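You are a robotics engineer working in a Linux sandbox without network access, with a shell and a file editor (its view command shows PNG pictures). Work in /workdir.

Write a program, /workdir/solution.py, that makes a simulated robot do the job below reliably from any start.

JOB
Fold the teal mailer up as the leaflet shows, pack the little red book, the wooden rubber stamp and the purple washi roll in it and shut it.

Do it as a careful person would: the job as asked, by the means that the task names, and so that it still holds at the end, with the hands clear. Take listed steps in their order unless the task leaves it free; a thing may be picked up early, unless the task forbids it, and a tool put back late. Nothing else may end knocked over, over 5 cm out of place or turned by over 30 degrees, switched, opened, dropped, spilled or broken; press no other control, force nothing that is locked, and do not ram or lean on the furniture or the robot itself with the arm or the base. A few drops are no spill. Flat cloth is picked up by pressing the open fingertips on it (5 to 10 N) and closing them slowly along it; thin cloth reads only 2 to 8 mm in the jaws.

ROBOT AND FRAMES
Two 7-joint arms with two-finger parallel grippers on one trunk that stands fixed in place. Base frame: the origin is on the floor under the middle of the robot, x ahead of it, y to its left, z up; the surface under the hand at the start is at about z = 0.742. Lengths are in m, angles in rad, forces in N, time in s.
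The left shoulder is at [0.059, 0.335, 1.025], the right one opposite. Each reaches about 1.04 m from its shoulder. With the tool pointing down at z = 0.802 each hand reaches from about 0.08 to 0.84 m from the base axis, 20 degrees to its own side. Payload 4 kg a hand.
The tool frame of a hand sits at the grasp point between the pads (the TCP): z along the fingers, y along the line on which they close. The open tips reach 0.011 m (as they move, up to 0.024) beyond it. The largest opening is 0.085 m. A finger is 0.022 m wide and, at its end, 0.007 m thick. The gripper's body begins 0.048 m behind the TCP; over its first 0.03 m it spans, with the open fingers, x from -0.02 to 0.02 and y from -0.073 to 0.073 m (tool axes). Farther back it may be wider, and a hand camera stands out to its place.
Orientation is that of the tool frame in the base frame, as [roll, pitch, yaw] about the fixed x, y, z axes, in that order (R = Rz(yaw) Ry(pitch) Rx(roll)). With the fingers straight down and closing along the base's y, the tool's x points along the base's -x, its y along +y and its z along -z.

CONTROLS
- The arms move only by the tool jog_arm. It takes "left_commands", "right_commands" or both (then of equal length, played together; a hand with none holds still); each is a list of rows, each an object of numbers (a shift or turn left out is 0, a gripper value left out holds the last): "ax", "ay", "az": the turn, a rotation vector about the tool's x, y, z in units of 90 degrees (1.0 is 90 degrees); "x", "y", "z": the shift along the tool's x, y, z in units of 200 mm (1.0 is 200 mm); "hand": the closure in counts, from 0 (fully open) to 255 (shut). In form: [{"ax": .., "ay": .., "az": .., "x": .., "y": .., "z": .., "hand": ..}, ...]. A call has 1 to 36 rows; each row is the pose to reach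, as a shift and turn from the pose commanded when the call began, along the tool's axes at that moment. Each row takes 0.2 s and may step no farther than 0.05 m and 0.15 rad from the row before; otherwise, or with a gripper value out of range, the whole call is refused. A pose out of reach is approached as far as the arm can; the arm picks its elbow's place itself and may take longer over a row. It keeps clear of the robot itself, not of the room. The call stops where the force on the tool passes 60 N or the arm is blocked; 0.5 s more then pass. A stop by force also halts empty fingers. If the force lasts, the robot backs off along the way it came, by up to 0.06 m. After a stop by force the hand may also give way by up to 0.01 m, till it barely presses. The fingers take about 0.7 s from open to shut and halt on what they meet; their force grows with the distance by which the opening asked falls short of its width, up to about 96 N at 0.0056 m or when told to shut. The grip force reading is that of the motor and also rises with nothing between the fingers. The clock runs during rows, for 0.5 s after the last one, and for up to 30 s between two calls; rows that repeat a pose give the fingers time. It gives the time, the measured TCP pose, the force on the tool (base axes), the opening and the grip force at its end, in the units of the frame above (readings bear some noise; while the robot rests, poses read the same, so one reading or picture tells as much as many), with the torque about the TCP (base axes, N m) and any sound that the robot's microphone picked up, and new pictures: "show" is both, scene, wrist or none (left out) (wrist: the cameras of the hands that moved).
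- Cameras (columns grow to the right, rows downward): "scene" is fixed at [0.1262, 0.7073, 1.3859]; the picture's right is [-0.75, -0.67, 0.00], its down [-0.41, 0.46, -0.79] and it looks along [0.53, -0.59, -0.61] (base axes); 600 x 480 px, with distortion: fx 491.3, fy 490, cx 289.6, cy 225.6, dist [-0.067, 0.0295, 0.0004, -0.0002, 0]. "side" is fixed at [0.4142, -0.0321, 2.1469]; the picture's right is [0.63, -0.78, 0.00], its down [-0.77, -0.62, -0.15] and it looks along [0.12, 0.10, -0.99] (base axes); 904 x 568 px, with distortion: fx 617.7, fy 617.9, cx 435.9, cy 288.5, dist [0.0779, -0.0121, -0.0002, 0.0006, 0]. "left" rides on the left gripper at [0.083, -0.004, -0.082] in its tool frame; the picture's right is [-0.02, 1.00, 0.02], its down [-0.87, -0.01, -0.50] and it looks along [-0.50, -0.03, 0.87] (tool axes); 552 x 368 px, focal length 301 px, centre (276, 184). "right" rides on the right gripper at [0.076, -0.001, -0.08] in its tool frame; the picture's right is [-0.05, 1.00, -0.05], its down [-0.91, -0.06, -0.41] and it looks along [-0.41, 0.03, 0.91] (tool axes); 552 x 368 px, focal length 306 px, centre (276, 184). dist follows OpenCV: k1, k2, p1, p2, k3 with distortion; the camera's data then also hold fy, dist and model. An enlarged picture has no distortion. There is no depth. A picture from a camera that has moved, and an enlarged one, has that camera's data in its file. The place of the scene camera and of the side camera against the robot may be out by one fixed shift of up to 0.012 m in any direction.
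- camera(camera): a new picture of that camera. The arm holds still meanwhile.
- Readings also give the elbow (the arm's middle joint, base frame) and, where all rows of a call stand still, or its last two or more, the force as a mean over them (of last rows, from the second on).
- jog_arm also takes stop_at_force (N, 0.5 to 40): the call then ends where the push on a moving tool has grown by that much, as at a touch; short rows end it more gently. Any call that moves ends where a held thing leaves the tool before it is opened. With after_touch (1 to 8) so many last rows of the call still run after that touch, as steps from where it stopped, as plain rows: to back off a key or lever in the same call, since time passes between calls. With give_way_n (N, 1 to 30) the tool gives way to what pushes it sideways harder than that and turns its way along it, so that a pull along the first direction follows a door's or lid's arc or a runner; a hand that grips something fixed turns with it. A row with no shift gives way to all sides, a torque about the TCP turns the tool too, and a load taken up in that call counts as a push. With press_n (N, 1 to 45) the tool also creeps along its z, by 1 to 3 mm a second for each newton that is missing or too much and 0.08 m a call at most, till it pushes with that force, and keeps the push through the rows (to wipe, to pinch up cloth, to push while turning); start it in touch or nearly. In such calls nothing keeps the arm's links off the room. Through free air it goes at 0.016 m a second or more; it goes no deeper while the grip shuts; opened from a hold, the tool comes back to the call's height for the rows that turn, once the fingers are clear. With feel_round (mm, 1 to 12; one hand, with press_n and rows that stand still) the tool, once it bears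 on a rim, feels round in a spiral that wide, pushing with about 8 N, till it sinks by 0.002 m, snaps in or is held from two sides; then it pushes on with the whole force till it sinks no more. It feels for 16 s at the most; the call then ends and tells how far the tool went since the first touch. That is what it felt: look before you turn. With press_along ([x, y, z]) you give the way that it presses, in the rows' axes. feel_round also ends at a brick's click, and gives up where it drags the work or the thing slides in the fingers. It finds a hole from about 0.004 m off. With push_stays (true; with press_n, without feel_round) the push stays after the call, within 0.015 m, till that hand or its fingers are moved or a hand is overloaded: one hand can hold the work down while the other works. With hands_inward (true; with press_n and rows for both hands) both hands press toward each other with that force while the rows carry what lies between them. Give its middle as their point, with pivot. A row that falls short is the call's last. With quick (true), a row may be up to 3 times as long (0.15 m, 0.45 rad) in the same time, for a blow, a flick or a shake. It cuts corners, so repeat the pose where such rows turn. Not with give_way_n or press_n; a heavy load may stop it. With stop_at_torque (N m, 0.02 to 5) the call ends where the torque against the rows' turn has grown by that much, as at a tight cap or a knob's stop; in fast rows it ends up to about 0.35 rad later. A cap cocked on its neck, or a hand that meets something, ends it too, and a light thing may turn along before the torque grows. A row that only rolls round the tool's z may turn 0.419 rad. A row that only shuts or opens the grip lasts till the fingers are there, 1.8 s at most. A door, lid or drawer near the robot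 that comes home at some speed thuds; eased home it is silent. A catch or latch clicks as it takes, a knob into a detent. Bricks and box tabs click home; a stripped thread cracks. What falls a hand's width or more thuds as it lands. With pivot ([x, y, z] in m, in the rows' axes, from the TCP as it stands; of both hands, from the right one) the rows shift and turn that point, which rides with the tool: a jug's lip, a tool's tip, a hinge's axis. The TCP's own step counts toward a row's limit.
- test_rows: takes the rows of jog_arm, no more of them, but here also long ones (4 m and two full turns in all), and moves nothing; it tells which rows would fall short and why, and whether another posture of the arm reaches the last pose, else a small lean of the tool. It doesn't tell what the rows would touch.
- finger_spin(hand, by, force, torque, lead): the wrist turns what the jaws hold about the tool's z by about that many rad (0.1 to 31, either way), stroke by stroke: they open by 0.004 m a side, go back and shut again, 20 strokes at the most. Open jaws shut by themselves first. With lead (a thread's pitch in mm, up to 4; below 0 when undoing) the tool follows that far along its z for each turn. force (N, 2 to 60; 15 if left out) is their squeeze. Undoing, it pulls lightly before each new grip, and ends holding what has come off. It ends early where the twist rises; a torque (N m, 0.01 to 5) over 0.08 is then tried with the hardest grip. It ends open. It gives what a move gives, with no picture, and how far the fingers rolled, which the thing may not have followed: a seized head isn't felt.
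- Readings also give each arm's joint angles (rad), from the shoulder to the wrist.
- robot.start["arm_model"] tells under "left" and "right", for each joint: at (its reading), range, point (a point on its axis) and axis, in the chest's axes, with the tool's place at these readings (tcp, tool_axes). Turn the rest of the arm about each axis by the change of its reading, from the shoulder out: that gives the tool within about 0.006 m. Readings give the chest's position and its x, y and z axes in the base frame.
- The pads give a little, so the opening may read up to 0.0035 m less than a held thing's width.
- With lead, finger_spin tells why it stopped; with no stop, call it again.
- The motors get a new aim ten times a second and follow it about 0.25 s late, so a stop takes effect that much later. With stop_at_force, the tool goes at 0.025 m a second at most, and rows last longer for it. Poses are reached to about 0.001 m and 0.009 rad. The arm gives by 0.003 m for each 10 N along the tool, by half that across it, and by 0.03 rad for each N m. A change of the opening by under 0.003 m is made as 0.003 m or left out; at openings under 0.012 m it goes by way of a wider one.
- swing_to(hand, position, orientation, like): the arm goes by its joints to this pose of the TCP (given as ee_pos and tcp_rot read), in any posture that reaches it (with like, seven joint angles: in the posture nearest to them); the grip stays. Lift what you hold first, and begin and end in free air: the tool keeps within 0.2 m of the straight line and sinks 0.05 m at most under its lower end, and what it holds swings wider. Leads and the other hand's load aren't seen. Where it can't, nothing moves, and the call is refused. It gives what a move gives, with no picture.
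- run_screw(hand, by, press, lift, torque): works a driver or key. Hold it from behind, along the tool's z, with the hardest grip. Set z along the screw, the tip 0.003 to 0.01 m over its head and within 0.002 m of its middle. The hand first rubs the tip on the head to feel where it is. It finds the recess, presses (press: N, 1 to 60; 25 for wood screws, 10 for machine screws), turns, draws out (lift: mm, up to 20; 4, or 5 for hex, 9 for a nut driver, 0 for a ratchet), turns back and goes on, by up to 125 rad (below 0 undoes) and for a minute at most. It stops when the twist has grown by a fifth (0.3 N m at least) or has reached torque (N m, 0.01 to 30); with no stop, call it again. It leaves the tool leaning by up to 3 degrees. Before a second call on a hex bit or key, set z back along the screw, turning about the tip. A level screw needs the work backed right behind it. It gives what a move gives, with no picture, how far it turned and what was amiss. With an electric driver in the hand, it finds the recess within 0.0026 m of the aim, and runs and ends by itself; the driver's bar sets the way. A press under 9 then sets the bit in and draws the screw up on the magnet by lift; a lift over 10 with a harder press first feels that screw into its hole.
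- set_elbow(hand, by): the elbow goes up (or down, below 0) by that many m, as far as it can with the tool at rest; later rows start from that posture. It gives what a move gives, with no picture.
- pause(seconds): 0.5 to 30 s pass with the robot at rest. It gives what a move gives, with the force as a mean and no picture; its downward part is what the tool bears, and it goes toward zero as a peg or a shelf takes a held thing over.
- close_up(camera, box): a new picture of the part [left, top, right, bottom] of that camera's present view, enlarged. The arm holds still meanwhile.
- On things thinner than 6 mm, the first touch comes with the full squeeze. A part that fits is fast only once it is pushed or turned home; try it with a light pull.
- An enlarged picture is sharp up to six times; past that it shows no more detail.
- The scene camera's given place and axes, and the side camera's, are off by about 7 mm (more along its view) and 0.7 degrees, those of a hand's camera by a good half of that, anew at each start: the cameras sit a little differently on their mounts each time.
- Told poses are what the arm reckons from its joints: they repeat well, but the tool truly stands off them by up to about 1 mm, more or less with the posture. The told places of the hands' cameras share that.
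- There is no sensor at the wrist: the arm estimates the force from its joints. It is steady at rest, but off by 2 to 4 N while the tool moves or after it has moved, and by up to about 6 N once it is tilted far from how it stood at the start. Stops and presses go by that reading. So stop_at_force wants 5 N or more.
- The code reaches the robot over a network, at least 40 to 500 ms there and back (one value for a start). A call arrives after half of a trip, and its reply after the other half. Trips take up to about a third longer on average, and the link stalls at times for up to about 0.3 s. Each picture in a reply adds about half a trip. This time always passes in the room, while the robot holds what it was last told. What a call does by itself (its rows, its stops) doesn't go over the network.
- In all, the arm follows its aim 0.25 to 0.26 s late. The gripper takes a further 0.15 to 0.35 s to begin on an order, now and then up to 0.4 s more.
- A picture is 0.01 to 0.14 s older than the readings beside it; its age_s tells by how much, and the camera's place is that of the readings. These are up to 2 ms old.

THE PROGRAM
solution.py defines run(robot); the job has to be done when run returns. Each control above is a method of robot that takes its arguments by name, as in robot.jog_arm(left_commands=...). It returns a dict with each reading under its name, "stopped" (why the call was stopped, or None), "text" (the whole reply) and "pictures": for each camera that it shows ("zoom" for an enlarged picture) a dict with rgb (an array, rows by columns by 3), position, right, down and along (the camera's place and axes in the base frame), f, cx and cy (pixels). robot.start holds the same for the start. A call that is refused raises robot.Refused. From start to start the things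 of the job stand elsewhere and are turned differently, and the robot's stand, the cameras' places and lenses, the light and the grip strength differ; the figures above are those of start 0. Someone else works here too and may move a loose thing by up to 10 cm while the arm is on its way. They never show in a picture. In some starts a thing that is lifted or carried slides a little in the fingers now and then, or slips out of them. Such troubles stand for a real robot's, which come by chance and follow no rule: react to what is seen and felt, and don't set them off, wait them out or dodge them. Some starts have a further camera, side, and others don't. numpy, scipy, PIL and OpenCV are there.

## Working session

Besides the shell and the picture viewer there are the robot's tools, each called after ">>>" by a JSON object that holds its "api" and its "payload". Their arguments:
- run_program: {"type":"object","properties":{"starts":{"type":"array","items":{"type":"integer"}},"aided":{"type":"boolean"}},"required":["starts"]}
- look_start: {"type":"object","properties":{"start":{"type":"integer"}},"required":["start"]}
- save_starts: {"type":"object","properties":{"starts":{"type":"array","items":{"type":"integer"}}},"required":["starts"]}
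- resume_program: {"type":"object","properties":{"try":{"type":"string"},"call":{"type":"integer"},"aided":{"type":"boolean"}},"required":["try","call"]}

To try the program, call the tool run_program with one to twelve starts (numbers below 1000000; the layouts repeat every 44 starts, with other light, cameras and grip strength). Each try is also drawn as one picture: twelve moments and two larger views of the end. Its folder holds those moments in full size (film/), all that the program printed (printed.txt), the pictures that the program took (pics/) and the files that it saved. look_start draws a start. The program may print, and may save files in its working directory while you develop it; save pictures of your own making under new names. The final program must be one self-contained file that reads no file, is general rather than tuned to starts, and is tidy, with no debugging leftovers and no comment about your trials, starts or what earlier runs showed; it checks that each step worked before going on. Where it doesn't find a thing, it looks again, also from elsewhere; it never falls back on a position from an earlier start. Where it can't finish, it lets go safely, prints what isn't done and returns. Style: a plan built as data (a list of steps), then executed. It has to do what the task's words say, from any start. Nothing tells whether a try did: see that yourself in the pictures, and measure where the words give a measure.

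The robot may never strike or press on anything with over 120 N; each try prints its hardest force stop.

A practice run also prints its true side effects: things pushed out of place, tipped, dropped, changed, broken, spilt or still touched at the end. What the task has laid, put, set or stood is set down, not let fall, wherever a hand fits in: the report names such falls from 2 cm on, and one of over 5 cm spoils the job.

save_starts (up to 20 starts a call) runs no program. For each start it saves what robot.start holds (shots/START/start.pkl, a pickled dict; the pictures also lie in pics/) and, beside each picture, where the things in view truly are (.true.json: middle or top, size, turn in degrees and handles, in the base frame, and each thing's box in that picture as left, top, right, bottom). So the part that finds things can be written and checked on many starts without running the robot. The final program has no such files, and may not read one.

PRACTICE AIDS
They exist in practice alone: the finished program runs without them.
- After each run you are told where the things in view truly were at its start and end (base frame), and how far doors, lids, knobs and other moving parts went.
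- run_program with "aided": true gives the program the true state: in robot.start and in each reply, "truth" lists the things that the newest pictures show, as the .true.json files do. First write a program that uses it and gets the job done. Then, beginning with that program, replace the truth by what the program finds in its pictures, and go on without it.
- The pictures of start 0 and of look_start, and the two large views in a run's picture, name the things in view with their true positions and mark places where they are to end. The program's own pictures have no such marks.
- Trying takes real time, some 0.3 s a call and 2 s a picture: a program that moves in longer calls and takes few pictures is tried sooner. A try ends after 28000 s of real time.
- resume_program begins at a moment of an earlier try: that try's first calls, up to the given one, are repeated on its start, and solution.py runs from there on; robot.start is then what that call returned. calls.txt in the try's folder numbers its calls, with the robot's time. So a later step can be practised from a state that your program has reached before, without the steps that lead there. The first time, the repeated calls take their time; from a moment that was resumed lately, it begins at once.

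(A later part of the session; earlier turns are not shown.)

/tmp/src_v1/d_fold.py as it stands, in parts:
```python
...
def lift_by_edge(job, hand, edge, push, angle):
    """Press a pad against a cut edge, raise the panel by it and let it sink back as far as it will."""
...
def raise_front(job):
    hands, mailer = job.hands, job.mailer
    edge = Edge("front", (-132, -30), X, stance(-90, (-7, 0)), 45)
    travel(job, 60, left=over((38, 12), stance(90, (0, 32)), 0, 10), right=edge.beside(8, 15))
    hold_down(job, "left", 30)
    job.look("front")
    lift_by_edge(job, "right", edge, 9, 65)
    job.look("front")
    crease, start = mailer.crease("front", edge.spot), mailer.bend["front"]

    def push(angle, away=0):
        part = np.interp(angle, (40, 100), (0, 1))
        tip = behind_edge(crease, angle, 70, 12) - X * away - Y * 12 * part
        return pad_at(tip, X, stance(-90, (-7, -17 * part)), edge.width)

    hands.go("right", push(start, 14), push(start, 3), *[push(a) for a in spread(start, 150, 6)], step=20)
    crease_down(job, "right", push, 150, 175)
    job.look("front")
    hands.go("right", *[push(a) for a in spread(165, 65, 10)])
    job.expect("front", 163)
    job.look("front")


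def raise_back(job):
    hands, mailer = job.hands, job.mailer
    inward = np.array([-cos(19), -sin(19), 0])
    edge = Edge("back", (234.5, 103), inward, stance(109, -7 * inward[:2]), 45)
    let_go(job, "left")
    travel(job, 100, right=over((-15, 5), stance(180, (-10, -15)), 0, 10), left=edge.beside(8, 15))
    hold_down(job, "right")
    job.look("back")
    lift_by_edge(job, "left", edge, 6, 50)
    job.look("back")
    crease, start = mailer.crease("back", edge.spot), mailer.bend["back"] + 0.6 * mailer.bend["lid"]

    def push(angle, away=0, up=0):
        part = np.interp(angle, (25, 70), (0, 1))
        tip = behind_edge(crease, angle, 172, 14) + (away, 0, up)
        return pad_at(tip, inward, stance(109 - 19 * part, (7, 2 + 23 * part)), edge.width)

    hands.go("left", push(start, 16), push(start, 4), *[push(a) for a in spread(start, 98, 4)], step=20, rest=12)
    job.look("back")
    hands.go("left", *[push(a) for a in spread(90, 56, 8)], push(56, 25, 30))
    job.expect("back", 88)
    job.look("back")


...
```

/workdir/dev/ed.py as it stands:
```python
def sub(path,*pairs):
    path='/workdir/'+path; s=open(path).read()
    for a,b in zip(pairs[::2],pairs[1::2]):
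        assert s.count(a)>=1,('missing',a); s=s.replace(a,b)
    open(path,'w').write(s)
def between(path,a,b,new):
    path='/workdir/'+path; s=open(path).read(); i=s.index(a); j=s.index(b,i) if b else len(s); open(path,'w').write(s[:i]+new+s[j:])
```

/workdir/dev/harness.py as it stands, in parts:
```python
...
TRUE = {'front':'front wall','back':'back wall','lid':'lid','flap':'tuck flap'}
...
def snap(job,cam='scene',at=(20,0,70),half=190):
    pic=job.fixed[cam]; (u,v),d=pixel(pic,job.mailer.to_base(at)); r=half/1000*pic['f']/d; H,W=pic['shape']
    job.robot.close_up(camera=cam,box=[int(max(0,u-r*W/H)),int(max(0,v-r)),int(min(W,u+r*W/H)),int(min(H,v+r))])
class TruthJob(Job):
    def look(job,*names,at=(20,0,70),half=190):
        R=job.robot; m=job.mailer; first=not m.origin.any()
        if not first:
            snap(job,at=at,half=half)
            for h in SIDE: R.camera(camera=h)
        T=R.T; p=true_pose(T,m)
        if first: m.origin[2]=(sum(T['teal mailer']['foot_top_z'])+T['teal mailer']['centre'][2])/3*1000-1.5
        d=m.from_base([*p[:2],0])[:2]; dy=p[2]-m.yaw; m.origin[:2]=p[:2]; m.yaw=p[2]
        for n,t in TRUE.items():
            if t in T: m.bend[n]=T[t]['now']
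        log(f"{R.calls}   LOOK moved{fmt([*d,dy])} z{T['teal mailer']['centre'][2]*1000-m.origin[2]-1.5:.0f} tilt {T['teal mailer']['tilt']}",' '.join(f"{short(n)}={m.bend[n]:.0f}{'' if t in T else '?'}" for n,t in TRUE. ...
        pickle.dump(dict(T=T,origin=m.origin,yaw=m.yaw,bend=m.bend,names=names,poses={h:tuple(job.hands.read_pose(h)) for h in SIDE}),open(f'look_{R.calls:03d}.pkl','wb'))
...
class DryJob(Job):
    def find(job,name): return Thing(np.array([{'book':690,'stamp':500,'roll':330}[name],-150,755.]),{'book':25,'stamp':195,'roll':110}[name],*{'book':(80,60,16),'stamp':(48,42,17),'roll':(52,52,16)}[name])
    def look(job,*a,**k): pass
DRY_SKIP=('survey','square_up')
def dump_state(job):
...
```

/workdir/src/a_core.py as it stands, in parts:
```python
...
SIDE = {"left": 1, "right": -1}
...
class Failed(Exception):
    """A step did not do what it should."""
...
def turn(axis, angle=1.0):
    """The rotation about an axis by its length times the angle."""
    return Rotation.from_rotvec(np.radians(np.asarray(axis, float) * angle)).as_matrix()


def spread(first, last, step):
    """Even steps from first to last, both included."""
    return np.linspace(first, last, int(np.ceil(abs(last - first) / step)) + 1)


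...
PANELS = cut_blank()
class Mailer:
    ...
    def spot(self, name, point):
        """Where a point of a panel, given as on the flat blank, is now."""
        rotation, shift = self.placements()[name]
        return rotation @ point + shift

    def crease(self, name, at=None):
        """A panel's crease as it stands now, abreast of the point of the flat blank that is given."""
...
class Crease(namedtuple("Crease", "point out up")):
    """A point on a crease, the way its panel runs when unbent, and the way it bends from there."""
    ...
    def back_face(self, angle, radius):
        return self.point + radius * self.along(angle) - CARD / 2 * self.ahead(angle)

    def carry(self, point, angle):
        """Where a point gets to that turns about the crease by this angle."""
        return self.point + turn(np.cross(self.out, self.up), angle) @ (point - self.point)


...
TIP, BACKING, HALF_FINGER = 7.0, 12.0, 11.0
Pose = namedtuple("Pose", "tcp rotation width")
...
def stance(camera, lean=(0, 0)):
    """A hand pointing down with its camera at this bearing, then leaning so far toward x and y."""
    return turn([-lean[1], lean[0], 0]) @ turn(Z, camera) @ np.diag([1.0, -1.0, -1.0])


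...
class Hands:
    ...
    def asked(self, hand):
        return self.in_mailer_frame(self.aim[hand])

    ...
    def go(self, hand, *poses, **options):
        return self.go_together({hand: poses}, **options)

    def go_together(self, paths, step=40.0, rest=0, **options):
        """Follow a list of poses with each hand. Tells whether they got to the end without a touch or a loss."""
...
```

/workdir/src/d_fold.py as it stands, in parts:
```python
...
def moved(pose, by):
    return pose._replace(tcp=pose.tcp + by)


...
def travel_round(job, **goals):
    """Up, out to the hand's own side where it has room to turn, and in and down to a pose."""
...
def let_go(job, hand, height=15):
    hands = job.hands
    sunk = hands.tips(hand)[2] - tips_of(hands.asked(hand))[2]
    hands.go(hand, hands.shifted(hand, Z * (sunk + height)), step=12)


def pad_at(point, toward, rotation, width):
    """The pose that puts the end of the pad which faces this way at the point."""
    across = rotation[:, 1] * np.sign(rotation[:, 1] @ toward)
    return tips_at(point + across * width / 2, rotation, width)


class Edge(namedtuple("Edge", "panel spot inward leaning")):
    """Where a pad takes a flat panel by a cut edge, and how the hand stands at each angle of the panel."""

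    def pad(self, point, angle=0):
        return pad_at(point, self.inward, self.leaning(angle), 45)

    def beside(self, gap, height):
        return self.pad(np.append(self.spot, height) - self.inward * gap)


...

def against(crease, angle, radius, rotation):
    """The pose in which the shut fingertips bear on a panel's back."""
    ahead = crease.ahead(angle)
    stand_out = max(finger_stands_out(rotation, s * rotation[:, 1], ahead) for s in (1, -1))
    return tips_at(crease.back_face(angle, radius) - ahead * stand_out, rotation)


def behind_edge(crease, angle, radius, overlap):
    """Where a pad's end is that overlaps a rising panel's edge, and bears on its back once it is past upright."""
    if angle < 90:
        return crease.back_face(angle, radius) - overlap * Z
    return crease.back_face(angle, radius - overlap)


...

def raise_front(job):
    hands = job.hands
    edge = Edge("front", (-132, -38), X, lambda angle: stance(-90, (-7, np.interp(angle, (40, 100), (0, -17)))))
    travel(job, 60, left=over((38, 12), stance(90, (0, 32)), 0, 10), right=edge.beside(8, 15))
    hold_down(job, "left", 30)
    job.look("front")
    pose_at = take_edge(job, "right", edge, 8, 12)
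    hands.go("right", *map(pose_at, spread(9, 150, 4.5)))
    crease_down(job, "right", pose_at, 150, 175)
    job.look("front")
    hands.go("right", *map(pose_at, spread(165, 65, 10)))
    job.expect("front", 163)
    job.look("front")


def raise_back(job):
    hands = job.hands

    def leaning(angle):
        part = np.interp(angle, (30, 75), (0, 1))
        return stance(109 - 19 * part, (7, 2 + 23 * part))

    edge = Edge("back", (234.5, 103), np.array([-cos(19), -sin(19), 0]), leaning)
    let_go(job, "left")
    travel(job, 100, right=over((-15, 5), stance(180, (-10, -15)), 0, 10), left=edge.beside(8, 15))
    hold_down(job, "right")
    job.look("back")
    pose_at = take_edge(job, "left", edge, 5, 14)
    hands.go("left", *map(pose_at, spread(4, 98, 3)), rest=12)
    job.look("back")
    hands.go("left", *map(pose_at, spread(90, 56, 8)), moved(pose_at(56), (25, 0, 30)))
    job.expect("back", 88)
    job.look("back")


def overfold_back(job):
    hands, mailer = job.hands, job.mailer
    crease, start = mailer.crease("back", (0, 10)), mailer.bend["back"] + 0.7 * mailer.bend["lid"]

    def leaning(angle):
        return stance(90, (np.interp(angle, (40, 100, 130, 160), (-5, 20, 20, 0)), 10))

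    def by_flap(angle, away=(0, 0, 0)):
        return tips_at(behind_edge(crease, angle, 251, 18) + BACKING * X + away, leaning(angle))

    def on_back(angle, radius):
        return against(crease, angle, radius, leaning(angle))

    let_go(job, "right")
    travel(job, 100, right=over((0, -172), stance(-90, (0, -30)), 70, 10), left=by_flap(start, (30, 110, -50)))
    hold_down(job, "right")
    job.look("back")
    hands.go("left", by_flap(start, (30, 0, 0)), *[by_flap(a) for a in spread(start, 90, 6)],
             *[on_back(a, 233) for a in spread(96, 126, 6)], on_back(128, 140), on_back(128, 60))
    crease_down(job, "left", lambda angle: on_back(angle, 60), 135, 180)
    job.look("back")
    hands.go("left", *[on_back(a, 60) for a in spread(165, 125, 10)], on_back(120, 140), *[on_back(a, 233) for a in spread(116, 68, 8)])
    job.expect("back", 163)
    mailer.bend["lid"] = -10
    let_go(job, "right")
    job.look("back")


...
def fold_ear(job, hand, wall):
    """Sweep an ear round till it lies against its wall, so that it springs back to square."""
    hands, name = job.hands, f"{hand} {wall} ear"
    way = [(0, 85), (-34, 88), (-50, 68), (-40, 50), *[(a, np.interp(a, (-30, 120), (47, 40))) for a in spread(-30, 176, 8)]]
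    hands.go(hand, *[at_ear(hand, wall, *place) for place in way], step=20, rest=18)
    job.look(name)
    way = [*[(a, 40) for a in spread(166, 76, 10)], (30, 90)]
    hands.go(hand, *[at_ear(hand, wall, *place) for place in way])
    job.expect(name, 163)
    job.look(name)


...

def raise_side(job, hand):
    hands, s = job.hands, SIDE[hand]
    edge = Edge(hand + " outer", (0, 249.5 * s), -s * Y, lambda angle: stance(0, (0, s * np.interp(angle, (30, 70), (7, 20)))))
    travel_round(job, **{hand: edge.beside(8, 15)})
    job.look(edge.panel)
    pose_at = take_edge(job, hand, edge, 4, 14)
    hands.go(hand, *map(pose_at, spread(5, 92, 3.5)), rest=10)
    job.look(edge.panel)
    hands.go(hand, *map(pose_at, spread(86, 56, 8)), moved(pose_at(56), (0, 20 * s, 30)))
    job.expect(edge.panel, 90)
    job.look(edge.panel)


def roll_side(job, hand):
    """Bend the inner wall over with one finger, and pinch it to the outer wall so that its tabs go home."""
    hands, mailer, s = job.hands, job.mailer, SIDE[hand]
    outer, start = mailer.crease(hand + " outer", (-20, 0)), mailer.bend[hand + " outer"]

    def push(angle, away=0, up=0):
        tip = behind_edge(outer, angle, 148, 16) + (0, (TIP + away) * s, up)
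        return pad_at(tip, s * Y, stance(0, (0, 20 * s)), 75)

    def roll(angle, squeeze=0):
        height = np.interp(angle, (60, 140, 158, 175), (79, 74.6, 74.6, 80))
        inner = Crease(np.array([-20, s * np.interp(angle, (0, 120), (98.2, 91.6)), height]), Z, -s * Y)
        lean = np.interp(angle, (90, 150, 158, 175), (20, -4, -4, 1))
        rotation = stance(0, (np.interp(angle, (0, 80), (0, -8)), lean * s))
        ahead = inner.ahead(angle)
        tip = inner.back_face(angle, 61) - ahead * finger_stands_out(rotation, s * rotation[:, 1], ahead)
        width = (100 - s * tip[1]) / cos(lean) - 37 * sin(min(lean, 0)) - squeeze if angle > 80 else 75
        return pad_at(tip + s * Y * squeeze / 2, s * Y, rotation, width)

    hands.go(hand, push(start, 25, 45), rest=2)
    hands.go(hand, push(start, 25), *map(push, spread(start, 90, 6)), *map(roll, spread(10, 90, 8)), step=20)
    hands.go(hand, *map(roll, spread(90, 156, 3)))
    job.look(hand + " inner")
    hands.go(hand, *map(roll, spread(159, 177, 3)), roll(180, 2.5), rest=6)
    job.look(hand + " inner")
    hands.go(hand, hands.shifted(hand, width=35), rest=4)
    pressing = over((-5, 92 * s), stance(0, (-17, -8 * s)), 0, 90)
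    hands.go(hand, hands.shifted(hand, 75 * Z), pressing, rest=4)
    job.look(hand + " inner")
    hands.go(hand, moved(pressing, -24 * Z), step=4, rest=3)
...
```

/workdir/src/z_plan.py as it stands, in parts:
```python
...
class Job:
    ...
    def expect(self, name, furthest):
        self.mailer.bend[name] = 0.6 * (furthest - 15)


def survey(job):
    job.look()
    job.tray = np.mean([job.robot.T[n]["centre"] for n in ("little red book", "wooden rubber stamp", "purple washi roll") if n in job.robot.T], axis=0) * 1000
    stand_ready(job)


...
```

```bash
cd /workdir && cp -r src /tmp/src_v2 && PYTHONPATH=dev python3 - <<'E'
from ed import *
old=open('/tmp/src_v1/d_fold.py').read()
def part(a,b): i=old.index(a); return old[i:old.index(b,i)]
f='src/d_fold.py'
between(f,'class Edge(','def against(',part('class Edge(','def against('))
between(f,'def raise_front(','def overfold_back(',part('def raise_front(','def overfold_back('))
sub(f,'''    lift_by_edge(job, "right", edge, 9, 65)
    job.look("front")
''','''    lift_by_edge(job, "right", edge, 9, 65)
    job.check("front", 12, 70)
''','''    lift_by_edge(job, "left", edge, 6, 50)
    job.look("back")
''','''    lift_by_edge(job, "left", edge, 6, 56)
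    job.check("back", 5, 60)
''','''    job.expect("back", 88)
    job.look("back")''','''    job.expect("back", 88)
    job.check("back", 30, 70)''','''    job.expect("front", 163)
    job.look("front")''','''    job.expect("front", 163)
    job.check("front", 75, 105)''','''    let_go(job, "right")
    job.look("back")''','''    let_go(job, "right")
    job.check("back", 75, 108)''','''    job.expect(name, 163)
    job.look(name)''','''    job.expect(name, 163)
    job.check(name, 80, 112)''')
between(f,'def raise_side(','def roll_side(','''def behind_side_wall(mailer, hand, angle):
    """The pose in which the back of the inner finger bears on the free edge of a rising side wall."""
    s = SIDE[hand]
    rotation = stance(0, (0, s * np.interp(angle, (45, 75), (38, 20))))
    edge = mailer.crease(hand + " outer", (-20, 0)).back_face(angle, 153)
    overlap = np.interp(angle, (40, 80), (25, 18))
    tip = edge + overlap * rotation[:, 2] - s * BACKING * rotation[:, 1]
    return pad_at(tip, s * Y, rotation, np.interp(angle, (25, 70), (0, 75)))


def raise_side(job, hand):
    """Tip the mailer by its front wall, so that a finger gets under the side wall, and swing the wall up."""
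    hands, mailer, s = job.hands, job.mailer, SIDE[hand]
    held, far_edge = hands.asked(job.holder), Crease(-98.2 * s * Y, s * Y, Z)
    level, tipped = (Pose(far_edge.carry(held.tcp + 4 * Z, a), turn(X, s * a) @ held.rotation, held.width) for a in (0, 7))
    under = behind_side_wall(mailer, hand, 12.5)
    beside = moved(under, 25 * s * Y)
    travel_round(job, **{hand: moved(beside, 25 * Z)})
    job.look(hand + " outer")
    hands.go_together({job.holder: [level, tipped], hand: [moved(beside, 25 * Z), beside, beside, under]}, step=8)
    job.look(hand + " outer")
    hands.go(job.holder, level, held, step=4)
    hands.go(hand, *[behind_side_wall(mailer, hand, a) for a in spread(15, 90, 4)])
    mailer.bend.update({hand + " outer": 80, hand + " top": 15})
    job.check(hand + " outer", 65, 95)


''')
sub(f,'''    outer, start = mailer.crease(hand + " outer", (-20, 0)), mailer.bend[hand + " outer"]

    def push(angle, away=0, up=0):
        tip = behind_edge(outer, angle, 148, 16) + (0, (TIP + away) * s, up)
        return pad_at(tip, s * Y, stance(0, (0, 20 * s)), 75)
''','','''    hands.go(hand, push(start, 25, 45), rest=2)
    hands.go(hand, push(start, 25), *map(push, spread(start, 90, 6)), *map(roll, spread(10, 90, 8)), step=20)
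''','''    hands.go(hand, *map(roll, spread(10, 90, 8)), step=20)
''')
sub('src/z_plan.py','''

def survey(''','''
    def check(self, name, least, most):
        self.look(name)
        if not least <= self.mailer.bend[name] <= most:
            raise Failed(f"the {name} panel stands at {self.mailer.bend[name]:.0f} degrees")


def survey(''')
sub('dev/harness.py','''        T=R.T; p=true_pose''','''            for n in names:
                if n in TRUE and TRUE[n] not in R.T: snap(job,at=m.spot(n,[*PANELS[n].outline.mean(0),0]),half=45)
        T=R.T; p=true_pose''','''    def look(job,*a,**k): pass''','''    def look(job,*a,**k): pass
    def check(job,*a,**k): pass''')
E
sed -n 1,200p dev/dry.py | tail -62; P="500 230 10;500 310 10" dev/d4 2 15
```

```text
        s.start=pickle.load(open(f'/workdir/shots/{start}/start.pkl','rb')); s.t=0; s.job=None
        s.arm={h:Arm(s.start['arm_model'][h],np.array(s.start['chest position'])) for h in S.SIDE}
        s.pose={h:[np.array(s.start[h+'_ee_pos'])*1000,Rot.from_euler('xyz',s.start[h+'_tcp_rot']).as_matrix(),85] for h in S.SIDE}
        s.cmd={h:list(v) for h,v in s.pose.items()}; s.anchor={h:None for h in S.SIDE}
    def place(s,h,p,R,w):
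        s.cmd[h]=[p,R,w]; z0=s.job.mailer.origin[2]; low=p[2]+R[2,2]*S.tip_reach(w)-11*abs(R[2,0])-(w/2+7)*abs(R[2,1])-z0; q=p.copy()
        if low<-3: q[2]+=3-low
        elif low<-1.15:
            q[2]-=low
            if s.anchor[h] is None: s.anchor[h]=p.copy()
            d=(p-s.anchor[h])*[1,1,0]; n=np.linalg.norm(d)
            if n>6: q-=d/n*(n-6)*0.8
        else: s.anchor[h]=None
        s.pose[h]=[q,R,w]
    def reply(s):
        r={'stopped':None,'text':'','clock':round(s.t,1),'pictures':{}}
        for h,(p,R,w) in s.pose.items():
            r.update({h+'_ee_pos':p/1000,h+'_tcp_rot':Rot.from_matrix(R).as_euler('xyz'),h+'_gripper_width':w/1000,h+'_gripper_force':0,h+'_wrist_force':(p-s.cmd[h][0])*[1.7,1.7,1.3],h+'_wrist_torque':[0,0,0],h+'_joint angles':s.arm[h].q})
        return r
    def pause(s,seconds): s.t+=seconds; return s.reply()
    def jog_arm(s,left_commands=None,right_commands=None,**kw):
        C={h:c for h,c in (('left',left_commands),('right',right_commands)) if c}; base={h:list(s.cmd[h]) for h in C}; M=s.job.mailer
        hh=(1e9,''); tab=(1e9,''); lim=(9,''); short=0; hit={}; pl=M.placements(); pts={n:M.to_base(PP[n]@pl[n][0].T+pl[n][1]) for n in PP}; N=len(next(iter(C.values()))); j6=9; aa=999
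        for i in range(N):
            for h,c in C.items():
                r=c[i]; p0,R0,_=base[h]; p=p0+R0@np.array([r['x'],r['y'],r['z']])*200; R=R0@Rot.from_rotvec(np.array([r['ax'],r['ay'],r['az']])*np.pi/2).as_matrix()
                assert np.linalg.norm(p-s.cmd[h][0])<50.01 and Rot.from_matrix(R.T@s.cmd[h][1]).magnitude()<0.1501
                s.place(h,p,R,85*(1-r['hand']/255))
                e,m=s.arm[h].ik(p,R,S.SIDE[h]); short=max(short,e); lim=min(lim,(round(float(m.min()),2),f'{h[0]}j{m.argmin()+1}')); j6=min(j6,abs(s.arm[h].q[5]))
            sk={}
            for h,a in s.arm.items():
                t,Q,P,_=a.fk(a.q); sk[h]=(np.vstack([np.linspace(P[1],P[3],12),np.linspace(P[3],P[5],16)]),np.linspace(P[5],t-Q[:,2]*150,8))
            aa=min(aa,*(np.linalg.norm(sk[h][0][:,None]-np.vstack(sk[S.OTHER[h]])[None],axis=2).min()-110 for h in sk))
            for h in C:
                cl=cloud(*s.pose[h])
                for n,c in cl.items():
                    if not n.startswith(('pad','back')): tab=min(tab,(round(c[:,2].min()-M.origin[2]),n))
                allp=np.vstack(list(cl.values())); v,n2=sdf(allp,*s.pose[S.OTHER[h]])
                if v<hh[0]: hh=(round(v),min((sdf(c,*s.pose[S.OTHER[h]])[0],n) for n,c in cl.items())[1]+'/'+n2 if v<30 else '')
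                for n,c in pts.items():
                    v,n2=sdf(c,*s.pose[h])
                    if v<6 and (n not in hit or v<hit[n][0]): hit[n]=(round(v-1.5),n2,i)
        s.t+=N*0.2+0.9
        msg=f"  t={s.t:5.1f} {'+'.join(h[0] for h in C)} n={N:2d}"
        if hh[0]<30: msg+=f' HANDS {hh}'
        if aa<40: msg+=f' HANDS-ARMS {aa:.0f}'
        if tab[0]<15: msg+=f' TABLE {tab}'
        if lim[0]<0.2 or short>1: msg+=f' LIMIT {lim} short {short:.0f}'
        if j6<0.15: msg+=f' j6={j6:.2f}'
        if hit: msg+=' '+' '.join(f'{n}:{v[0]}({v[1]}@{v[2]})' for n,v in hit.items())
        if len(msg)>20: print(msg)
        return s.reply()
if __name__=='__main__':
    a=[float(v) for v in sys.argv[1:]]; x,y,yaw=(a+[480,200,0][len(a):])[:3]; first,last=(int(a[3]),int(a[4])) if len(a)>3 else (0,99)
    f=Fake(); job=S.DryJob(f); f.job=job; job.mailer.origin=np.array([x,y,742.]); job.mailer.yaw=yaw; job.tray=np.array([x+75,y-365,750])
    import io,contextlib
    for i,st in enumerate(S.PLAN):
        if i>last: break
        if st.action.__name__ in S.DRY_SKIP: continue
        with contextlib.redirect_stdout(io.StringIO() if i<first else sys.stdout):
            print(i,st.what); st.action(job,*st.arguments)
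    print('time',f.t)
-- 500 230 10
-- 500 310 10
```

```bash
cd /workdir && dev/b2 && P="500 230 10;500 310 10" dev/d4 2 15; python3 dev/dry.py 470 240 20 11 12 | cut -c1-220
```

```text
-- 500 230 10
-- 500 310 10
11 raise the right outer wall
  t=254.7 l+r n=10 front:-1(pad-1@0) right inner:-1(pad1@8)
  t=256.4 l n= 4 front:-2(pad-1@0)
12 roll the right inner wall in
  t=264.4 r n=11 right inner:-16(palm@9) right outer:-5(pad1@8) right top:-5(pad1@8) right front ear:3(pad1@9)
  t=269.9 r n=23 right front ear:3(pad1@0) right outer:-6(knuckle1@14) right top:-7(knuckle1@14) right inner:-16(palm@0) lid:4(camera@17) right wing:4(camera@17)
  t=273.6 r n=14 lid:4(camera@0) right front ear:2(inner1@0) right outer:-7(knuckle1@0) right top:-5(inner1@6) right inner:-18(body@1) right wing:4(camera@0)
  t=275.5 r n= 5 lid:4(camera@0) right outer:1(inner1@0) right top:0(inner1@0) right inner:-19(body@0) right wing:4(camera@0)
  t=278.0 r n= 8 right outer:0(pad1@0) right top:0(pad1@0) right inner:-16(palm@0)
  t=280.7 r n= 9 right inner:-7(knuckle1@0) right front ear:2(pad1@5)
  t=283.8 r n=11 right inner:-7(knuckle1@0)
time 283.8
```

>>> {"api": "run_program", "payload": {"starts": [16,17,10,2], "aided": true}}

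```text
start 16: the program ran to its end; ended at 705 s after 382 calls; force stops 0; side effects: none; picture: runs/029_start16/film.png
truly, at the start (base frame, m): teal mailer middle [0.496, 0.224, 0.745], turned -95.0 degrees; little red book middle [0.649, -0.167, 0.757], turned -172.0 degrees; teal mailer inside top [0.5, 0.224, 0.746], turned -95.0 degrees; wooden rubber stamp middle [0.567, -0.193, 0.758], turned 50.0 degrees; purple washi roll middle [0.487, -0.179, 0.758], turned -75.0 degrees; order board middle [0.565, -0.174, 0.75], turned -80.0 degrees; teal mailer front wall middle [0.402, 0.233, 0.745], turned to 0.0 degrees (shut 90.0, open 0.0); teal mailer back wall middle [0.592, 0.216, 0.745], turned to -0.0 degrees (shut 90.0, open 0.0); teal mailer left outer wall middle [0.509, 0.359, 0.745], turned to -0.0 degrees (shut 90.0, open 0.0); teal mailer left front ear middle [0.414, 0.354, 0.745], turned to -0.0 degrees (shut 90.0, open 0.0); teal mailer right outer wall middle [0.484, 0.09, 0.745], turned to -0.0 degrees (shut 90.0, open 0.0); teal mailer left back ear middle [0.601, 0.337, 0.745], turned to 0.0 degrees (shut 90.0, open 0.0); teal mailer right front ear middle [0.392, 0.112, 0.745], turned to -0.0 degrees (shut 90.0, open 0.0); teal mailer right back ear middle [0.579, 0.095, 0.745], turned to 0.0 degrees (shut 90.0, open 0.0); teal mailer left wall top middle [0.512, 0.399, 0.745], turned to 0.0 degrees (shut 90.0, open 0.0); folded red t-shirt middle [0.673, -0.367, 0.773]
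truly, at the end (base frame, m): teal mailer middle [0.493, 0.206, 0.745], turned -90.0 degrees; little red book middle [0.508, 0.246, 0.755], turned -3.0 degrees; teal mailer inside top [0.497, 0.206, 0.746], turned -90.0 degrees; wooden rubber stamp middle [0.47, 0.138, 0.755], turned 180.0 degrees; purple washi roll middle [0.52, 0.14, 0.755], turned -15.0 degrees; teal mailer left wall top middle [0.494, 0.302, 0.818], turned to 91.0 degrees (shut 90.0, open 0.0); teal mailer left lid wing middle [0.49, 0.292, 0.801], turned to 93.8 degrees (shut 90.0, open 0.0); teal mailer right wall top middle [0.493, 0.111, 0.818], turned to 88.0 degrees (shut 90.0, open 0.0); teal mailer lid middle [0.494, 0.206, 0.827], turned to 79.5 degrees (shut 90.0, open 0.0); teal mailer left outer wall middle [0.494, 0.305, 0.782], turned to 89.6 degrees (shut 90.0, open 0.0); teal mailer left front ear middle [0.461, 0.302, 0.78], turned to 89.5 degrees (shut 90.0, open 0.0); teal mailer left inner wall middle [0.494, 0.298, 0.782], turned to 88.4 degrees (shut 90.0, open 0.0); teal mailer right lid wing middle [0.49, 0.121, 0.801], turned to 92.9 degrees (shut 90.0, open 0.0); teal mailer left back ear middle [0.525, 0.301, 0.78], turned to 89.5 degrees (shut 90.0, open 0.0); teal mailer right front ear middle [0.46, 0.112, 0.78], turned to 89.5 degrees (shut 90.0, open 0.0); teal mailer tuck flap middle [0.437, 0.207, 0.804], turned to 98.8 degrees (shut 90.0, open 0.0)
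truly, parts that move: teal mailer front wall turns from 90 (shut) to 0 (open) degrees: 0 at the start, 0 to 161.5 on the way, 89.6 at the end; teal mailer back wall turns from 90 (shut) to 0 (open) degrees: -0 at the start, -0 to 163 on the way, 91.1 at the end; teal mailer left outer wall turns from 90 (shut) to 0 (open) degrees: -0 at the start, -0 to 90.4 on the way, 89.6 at the end; teal mailer left front ear turns from 90 (shut) to 0 (open) degrees: -0 at the start, -78.8 to 172 on the way, 89.5 at the end; teal mailer right outer wall turns from 90 (shut) to 0 (open) degrees: -0 at the start, -0.1 to 90.5 on the way, 89.6 at the end; teal mailer left back ear turns from 90 (shut) to 0 (open) degrees: 0 at the start, -78.8 to 165.6 on the way, 89.5 at the end; teal mailer right front ear turns from 90 (shut) to 0 (open) degrees: -0 at the start, -78.8 to 172 on the way, 89.5 at the end; teal mailer right back ear turns from 90 (shut) to 0 (open) degrees: 0 at the start, -78.8 to 161.9 on the way, 89.5 at the end

start 17: the program ran to its end; ended at 610 s after 348 calls; force stops 0; side effects: mailer flap is still touched; mailer right dust is still touched; picture: runs/029_start17/film.png
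truly, at the start (base frame, m): teal mailer middle [0.342, 0.246, 0.737], turned -99.0 degrees; little red book middle [0.489, -0.152, 0.749], turned -51.0 degrees; teal mailer inside top [0.346, 0.246, 0.738], turned -99.0 degrees; wooden rubber stamp middle [0.403, -0.179, 0.75], turned 101.0 degrees; purple washi roll middle [0.338, -0.152, 0.75], turned 165.0 degrees; teal mailer back wall middle [0.437, 0.232, 0.737], turned to -0.0 degrees (shut 90.0, open 0.0); teal mailer lid middle [0.529, 0.218, 0.737], turned to -0.0 degrees (shut 90.0, open 0.0); teal mailer left back ear middle [0.453, 0.353, 0.737], turned to 0.0 degrees (shut 90.0, open 0.0); teal mailer left lid wing middle [0.546, 0.331, 0.737], turned to 0.0 degrees (shut 90.0, open 0.0); order board middle [0.407, -0.154, 0.742], turned -88.0 degrees; teal mailer left outer wall middle [0.362, 0.38, 0.737], turned to -0.0 degrees (shut 90.0, open 0.0); teal mailer tuck flap middle [0.618, 0.205, 0.737], turned to -0.0 degrees (shut 90.0, open 0.0); teal mailer right back ear middle [0.417, 0.112, 0.737], turned to 0.0 degrees (shut 90.0, open 0.0); teal mailer right lid wing middle [0.512, 0.105, 0.737], turned to 0.0 degrees (shut 90.0, open 0.0); teal mailer left wall top middle [0.368, 0.419, 0.737], turned to 0.0 degrees (shut 90.0, open 0.0); teal mailer right inner wall middle [0.31, 0.035, 0.737], turned to 0.0 degrees (shut 90.0, open 0.0)
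truly, at the end (base frame, m): teal mailer middle [0.501, 0.199, 0.755], turned -85.0 degrees; little red book middle [0.499, 0.221, 0.765], turned 5.0 degrees; teal mailer inside top [0.504, 0.199, 0.758], turned -85.0 degrees; wooden rubber stamp middle [0.479, 0.168, 0.757], turned -175.0 degrees; purple washi roll middle [0.529, 0.172, 0.774], turned -123.0 degrees; teal mailer right lid wing middle [0.493, 0.117, 0.878], turned to 104.0 degrees (shut 90.0, open 0.0); teal mailer tuck flap middle [0.453, 0.195, 0.918], turned to 98.8 degrees (shut 90.0, open 0.0); teal mailer right inner wall middle [0.488, 0.087, 0.821], turned to 98.1 degrees (shut 90.0, open 0.0); teal mailer lid middle [0.508, 0.199, 0.893], turned to 19.6 degrees (shut 90.0, open 0.0); teal mailer right wall top middle [0.493, 0.053, 0.813], turned to 21.5 degrees (shut 90.0, open 0.0); teal mailer right front ear middle [0.459, 0.117, 0.776], turned to 130.1 degrees (shut 90.0, open 0.0); teal mailer right back ear middle [0.532, 0.118, 0.802], turned to 116.2 degrees (shut 90.0, open 0.0); teal mailer right outer wall middle [0.501, 0.077, 0.782], turned to 51.7 degrees (shut 90.0, open 0.0); teal mailer left wall top middle [0.471, 0.341, 0.811], turned to 56.8 degrees (shut 90.0, open 0.0); teal mailer left inner wall middle [0.469, 0.305, 0.825], turned to 55.3 degrees (shut 90.0, open 0.0); teal mailer left lid wing middle [0.496, 0.313, 0.89], turned to 8.9 degrees (shut 90.0, open 0.0)
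truly, parts that move: teal mailer back wall turns from 90 (shut) to 0 (open) degrees: -0 at the start, -0 to 162.5 on the way, 81.7 at the end; teal mailer lid turns from 90 (shut) to 0 (open) degrees: -0 at the start, -40.7 to 19.6 on the way, 19.6 at the end; teal mailer left back ear turns from 90 (shut) to 0 (open) degrees: 0 at the start, -78.5 to 163.2 on the way, 89.4 at the end; teal mailer left lid wing turns from 90 (shut) to 0 (open) degrees: 0 at the start, 0 to 13.4 on the way, 8.9 at the end; teal mailer left outer wall turns from 90 (shut) to 0 (open) degrees: -0 at the start, -0 to 90.3 on the way, 50.3 at the end; teal mailer tuck flap turns from 90 (shut) to 0 (open) degrees: -0 at the start, -0.1 to 98.8 on the way, 98.8 at the end; teal mailer right back ear turns from 90 (shut) to 0 (open) degrees: 0 at the start, -78.5 to 162.9 on the way, 116.2 at the end; teal mailer right lid wing turns from 90 (shut) to 0 (open) degrees: 0 at the start, -1.4 to 158.7 on the way, 104 at the end
EXC

start 10: the program ran to its end; ended at 663 s after 389 calls; force stops 0; side effects: none; picture: runs/029_start10/film.png
truly, at the start (base frame, m): teal mailer middle [0.549, 0.338, 0.745], turned -120.0 degrees; little red book middle [0.617, -0.069, 0.757], turned 22.0 degrees; teal mailer inside top [0.553, 0.336, 0.747], turned -120.0 degrees; wooden rubber stamp middle [0.54, -0.074, 0.758], turned -66.0 degrees; purple washi roll middle [0.43, -0.046, 0.758], turned -7.0 degrees; order board middle [0.533, -0.063, 0.751], turned -89.0 degrees; folded red t-shirt middle [0.732, -0.263, 0.774]; teal mailer right front ear middle [0.407, 0.279, 0.745], turned to -0.0 degrees (shut 90.0, open 0.0); teal mailer front wall middle [0.467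, 0.385, 0.745], turned to 0.0 degrees (shut 90.0, open 0.0); folded red t-shirt middle [0.736, -0.255, 0.754]; teal mailer right outer wall middle [0.482, 0.221, 0.745], turned to -0.0 degrees (shut 90.0, open 0.0); teal mailer right wall top middle [0.462, 0.186, 0.745], turned to 0.0 degrees (shut 90.0, open 0.0); teal mailer right inner wall middle [0.443, 0.152, 0.745], turned to 0.0 degrees (shut 90.0, open 0.0); teal mailer left front ear middle [0.528, 0.49, 0.745], turned to -0.0 degrees (shut 90.0, open 0.0); teal mailer right back ear middle [0.571, 0.186, 0.745], turned to 0.0 degrees (shut 90.0, open 0.0); teal mailer back wall middle [0.632, 0.29, 0.745], turned to -0.0 degrees (shut 90.0, open 0.0)
truly, at the end (base frame, m): teal mailer middle [0.557, 0.218, 0.745], turned -93.0 degrees; little red book middle [0.557, 0.28, 0.754], turned 177.0 degrees; teal mailer inside top [0.561, 0.218, 0.747], turned -93.0 degrees; wooden rubber stamp middle [0.534, 0.211, 0.755], turned 1.0 degrees; purple washi roll middle [0.587, 0.22, 0.755], turned 63.0 degrees; teal mailer tuck flap middle [0.494, 0.221, 0.879], turned to 57.4 degrees (shut 90.0, open 0.0); teal mailer left lid wing middle [0.557, 0.304, 0.833], turned to 91.5 degrees (shut 90.0, open 0.0); teal mailer left wall top middle [0.562, 0.313, 0.819], turned to 86.7 degrees (shut 90.0, open 0.0); teal mailer lid middle [0.57, 0.217, 0.854], turned to 50.6 degrees (shut 90.0, open 0.0); teal mailer left front ear middle [0.529, 0.314, 0.781], turned to 89.5 degrees (shut 90.0, open 0.0); teal mailer left inner wall middle [0.562, 0.309, 0.783], turned to 92.7 degrees (shut 90.0, open 0.0); teal mailer left outer wall middle [0.562, 0.316, 0.782], turned to 89.6 degrees (shut 90.0, open 0.0); teal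 mailer right lid wing middle [0.549, 0.133, 0.833], turned to 93.1 degrees (shut 90.0, open 0.0); teal mailer left back ear middle [0.594, 0.311, 0.78], turned to 89.5 degrees (shut 90.0, open 0.0); teal mailer right wall top middle [0.552, 0.123, 0.819], turned to 80.7 degrees (shut 90.0, open 0.0); teal mailer front wall middle [0.498, 0.221, 0.782], turned to 89.5 degrees (shut 90.0, open 0.0)
truly, parts that move: teal mailer right front ear turns from 90 (shut) to 0 (open) degrees: -0 at the start, -77.7 to 172 on the way, 89.6 at the end; teal mailer front wall turns from 90 (shut) to 0 (open) degrees: 0 at the start, 0 to 161.1 on the way, 89.5 at the end; teal mailer right outer wall turns from 90 (shut) to 0 (open) degrees: -0 at the start, -0 to 90.4 on the way, 89.7 at the end; teal mailer right wall top turns from 90 (shut) to 0 (open) degrees: 0 at the start, -0.3 to 99.2 on the way, 80.7 at the end; teal mailer right inner wall turns from 90 (shut) to 0 (open) degrees: 0 at the start, 0 to 110.1 on the way, 98.6 at the end; teal mailer left front ear turns from 90 (shut) to 0 (open) degrees: -0 at the start, -77.7 to 172 on the way, 89.5 at the end; teal mailer right back ear turns from 90 (shut) to 0 (open) degrees: 0 at the start, -78.8 to 162.7 on the way, 89.5 at the end; teal mailer back wall turns from 90 (shut) to 0 (open) degrees: -0 at the start, -0 to 162.8 on the way, 91.1 at the end

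start 2: the program ran to its end; ended at 630 s after 354 calls; force stops 0; side effects: mailer flap is still touched; mailer right dust is still touched; little book does not stay where it was left; picture: runs/029_start2/film.png
truly, at the start (base frame, m): teal mailer middle [0.419, 0.356, 0.742], turned -47.0 degrees; little red book middle [0.657, -0.078, 0.754], turned -87.0 degrees; teal mailer inside top [0.422, 0.359, 0.744], turned -47.0 degrees; wooden rubber stamp middle [0.58, -0.057, 0.755], turned -4.0 degrees; purple washi roll middle [0.468, -0.072, 0.755], turned 87.0 degrees; order board middle [0.568, -0.068, 0.747], turned -87.0 degrees; folded red t-shirt middle [0.663, -0.259, 0.77]; folded red t-shirt middle [0.668, -0.252, 0.75]; teal mailer back wall middle [0.489, 0.422, 0.742], turned to -0.0 degrees (shut 90.0, open 0.0); teal mailer lid middle [0.558, 0.485, 0.742], turned to -0.0 degrees (shut 90.0, open 0.0); teal mailer left back ear middle [0.405, 0.509, 0.742], turned to 0.0 degrees (shut 90.0, open 0.0); teal mailer left lid wing middle [0.48, 0.569, 0.742], turned to 0.0 degrees (shut 90.0, open 0.0); teal mailer left outer wall middle [0.327, 0.455, 0.742], turned to -0.0 degrees (shut 90.0, open 0.0); teal mailer right back ear middle [0.571, 0.331, 0.742], turned to 0.0 degrees (shut 90.0, open 0.0); teal mailer right lid wing middle [0.636, 0.401, 0.742], turned to 0.0 degrees (shut 90.0, open 0.0); teal mailer tuck flap middle [0.624, 0.547, 0.742], turned to -0.0 degrees (shut 90.0, open 0.0)
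truly, at the end (base frame, m): teal mailer middle [0.489, 0.201, 0.755], turned -82.0 degrees; little red book middle [0.485, 0.251, 0.766], turned 3.0 degrees; teal mailer inside top [0.493, 0.202, 0.758], turned -82.0 degrees; wooden rubber stamp middle [0.457, 0.177, 0.758], turned -172.0 degrees; purple washi roll middle [0.505, 0.183, 0.769], turned 168.0 degrees; teal mailer right lid wing middle [0.489, 0.115, 0.876], turned to 93.5 degrees (shut 90.0, open 0.0); teal mailer tuck flap middle [0.448, 0.195, 0.921], turned to 97.0 degrees (shut 90.0, open 0.0); teal mailer right inner wall middle [0.488, 0.094, 0.824], turned to 99.7 degrees (shut 90.0, open 0.0); teal mailer lid middle [0.502, 0.203, 0.89], turned to 14.8 degrees (shut 90.0, open 0.0); teal mailer right wall top middle [0.494, 0.06, 0.817], turned to 18.3 degrees (shut 90.0, open 0.0); teal mailer right front ear middle [0.462, 0.104, 0.782], turned to 95.1 degrees (shut 90.0, open 0.0); teal mailer right back ear middle [0.525, 0.112, 0.796], turned to 93.5 degrees (shut 90.0, open 0.0); teal mailer right outer wall middle [0.498, 0.082, 0.785], turned to 55.4 degrees (shut 90.0, open 0.0); teal mailer left lid wing middle [0.466, 0.285, 0.877], turned to 91.9 degrees (shut 90.0, open 0.0); teal mailer front wall middle [0.424, 0.192, 0.778], turned to 89.4 degrees (shut 90.0, open 0.0); teal mailer left wall top middle [0.46, 0.293, 0.827], turned to 92.1 degrees (shut 90.0, open 0.0)
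truly, parts that move: teal mailer back wall turns from 90 (shut) to 0 (open) degrees: -0 at the start, -0 to 163.2 on the way, 89.2 at the end; teal mailer lid turns from 90 (shut) to 0 (open) degrees: -0 at the start, -26.4 to 14.8 on the way, 14.8 at the end; teal mailer left back ear turns from 90 (shut) to 0 (open) degrees: 0 at the start, -78.8 to 164 on the way, 89.7 at the end; teal mailer left lid wing turns from 90 (shut) to 0 (open) degrees: 0 at the start, 0 to 157.1 on the way, 91.9 at the end; teal mailer left outer wall turns from 90 (shut) to 0 (open) degrees: -0 at the start, -0 to 90.4 on the way, 89.6 at the end; teal mailer right back ear turns from 90 (shut) to 0 (open) degrees: 0 at the start, -78.8 to 163.2 on the way, 93.5 at the end; teal mailer right lid wing turns from 90 (shut) to 0 (open) degrees: 0 at the start, -0.7 to 158.3 on the way, 93.5 at the end; teal mailer tuck flap turns from 90 (shut) to 0 (open) degrees: -0 at the start, -0.5 to 97.1 on the way, 97 at the end
EXC
```

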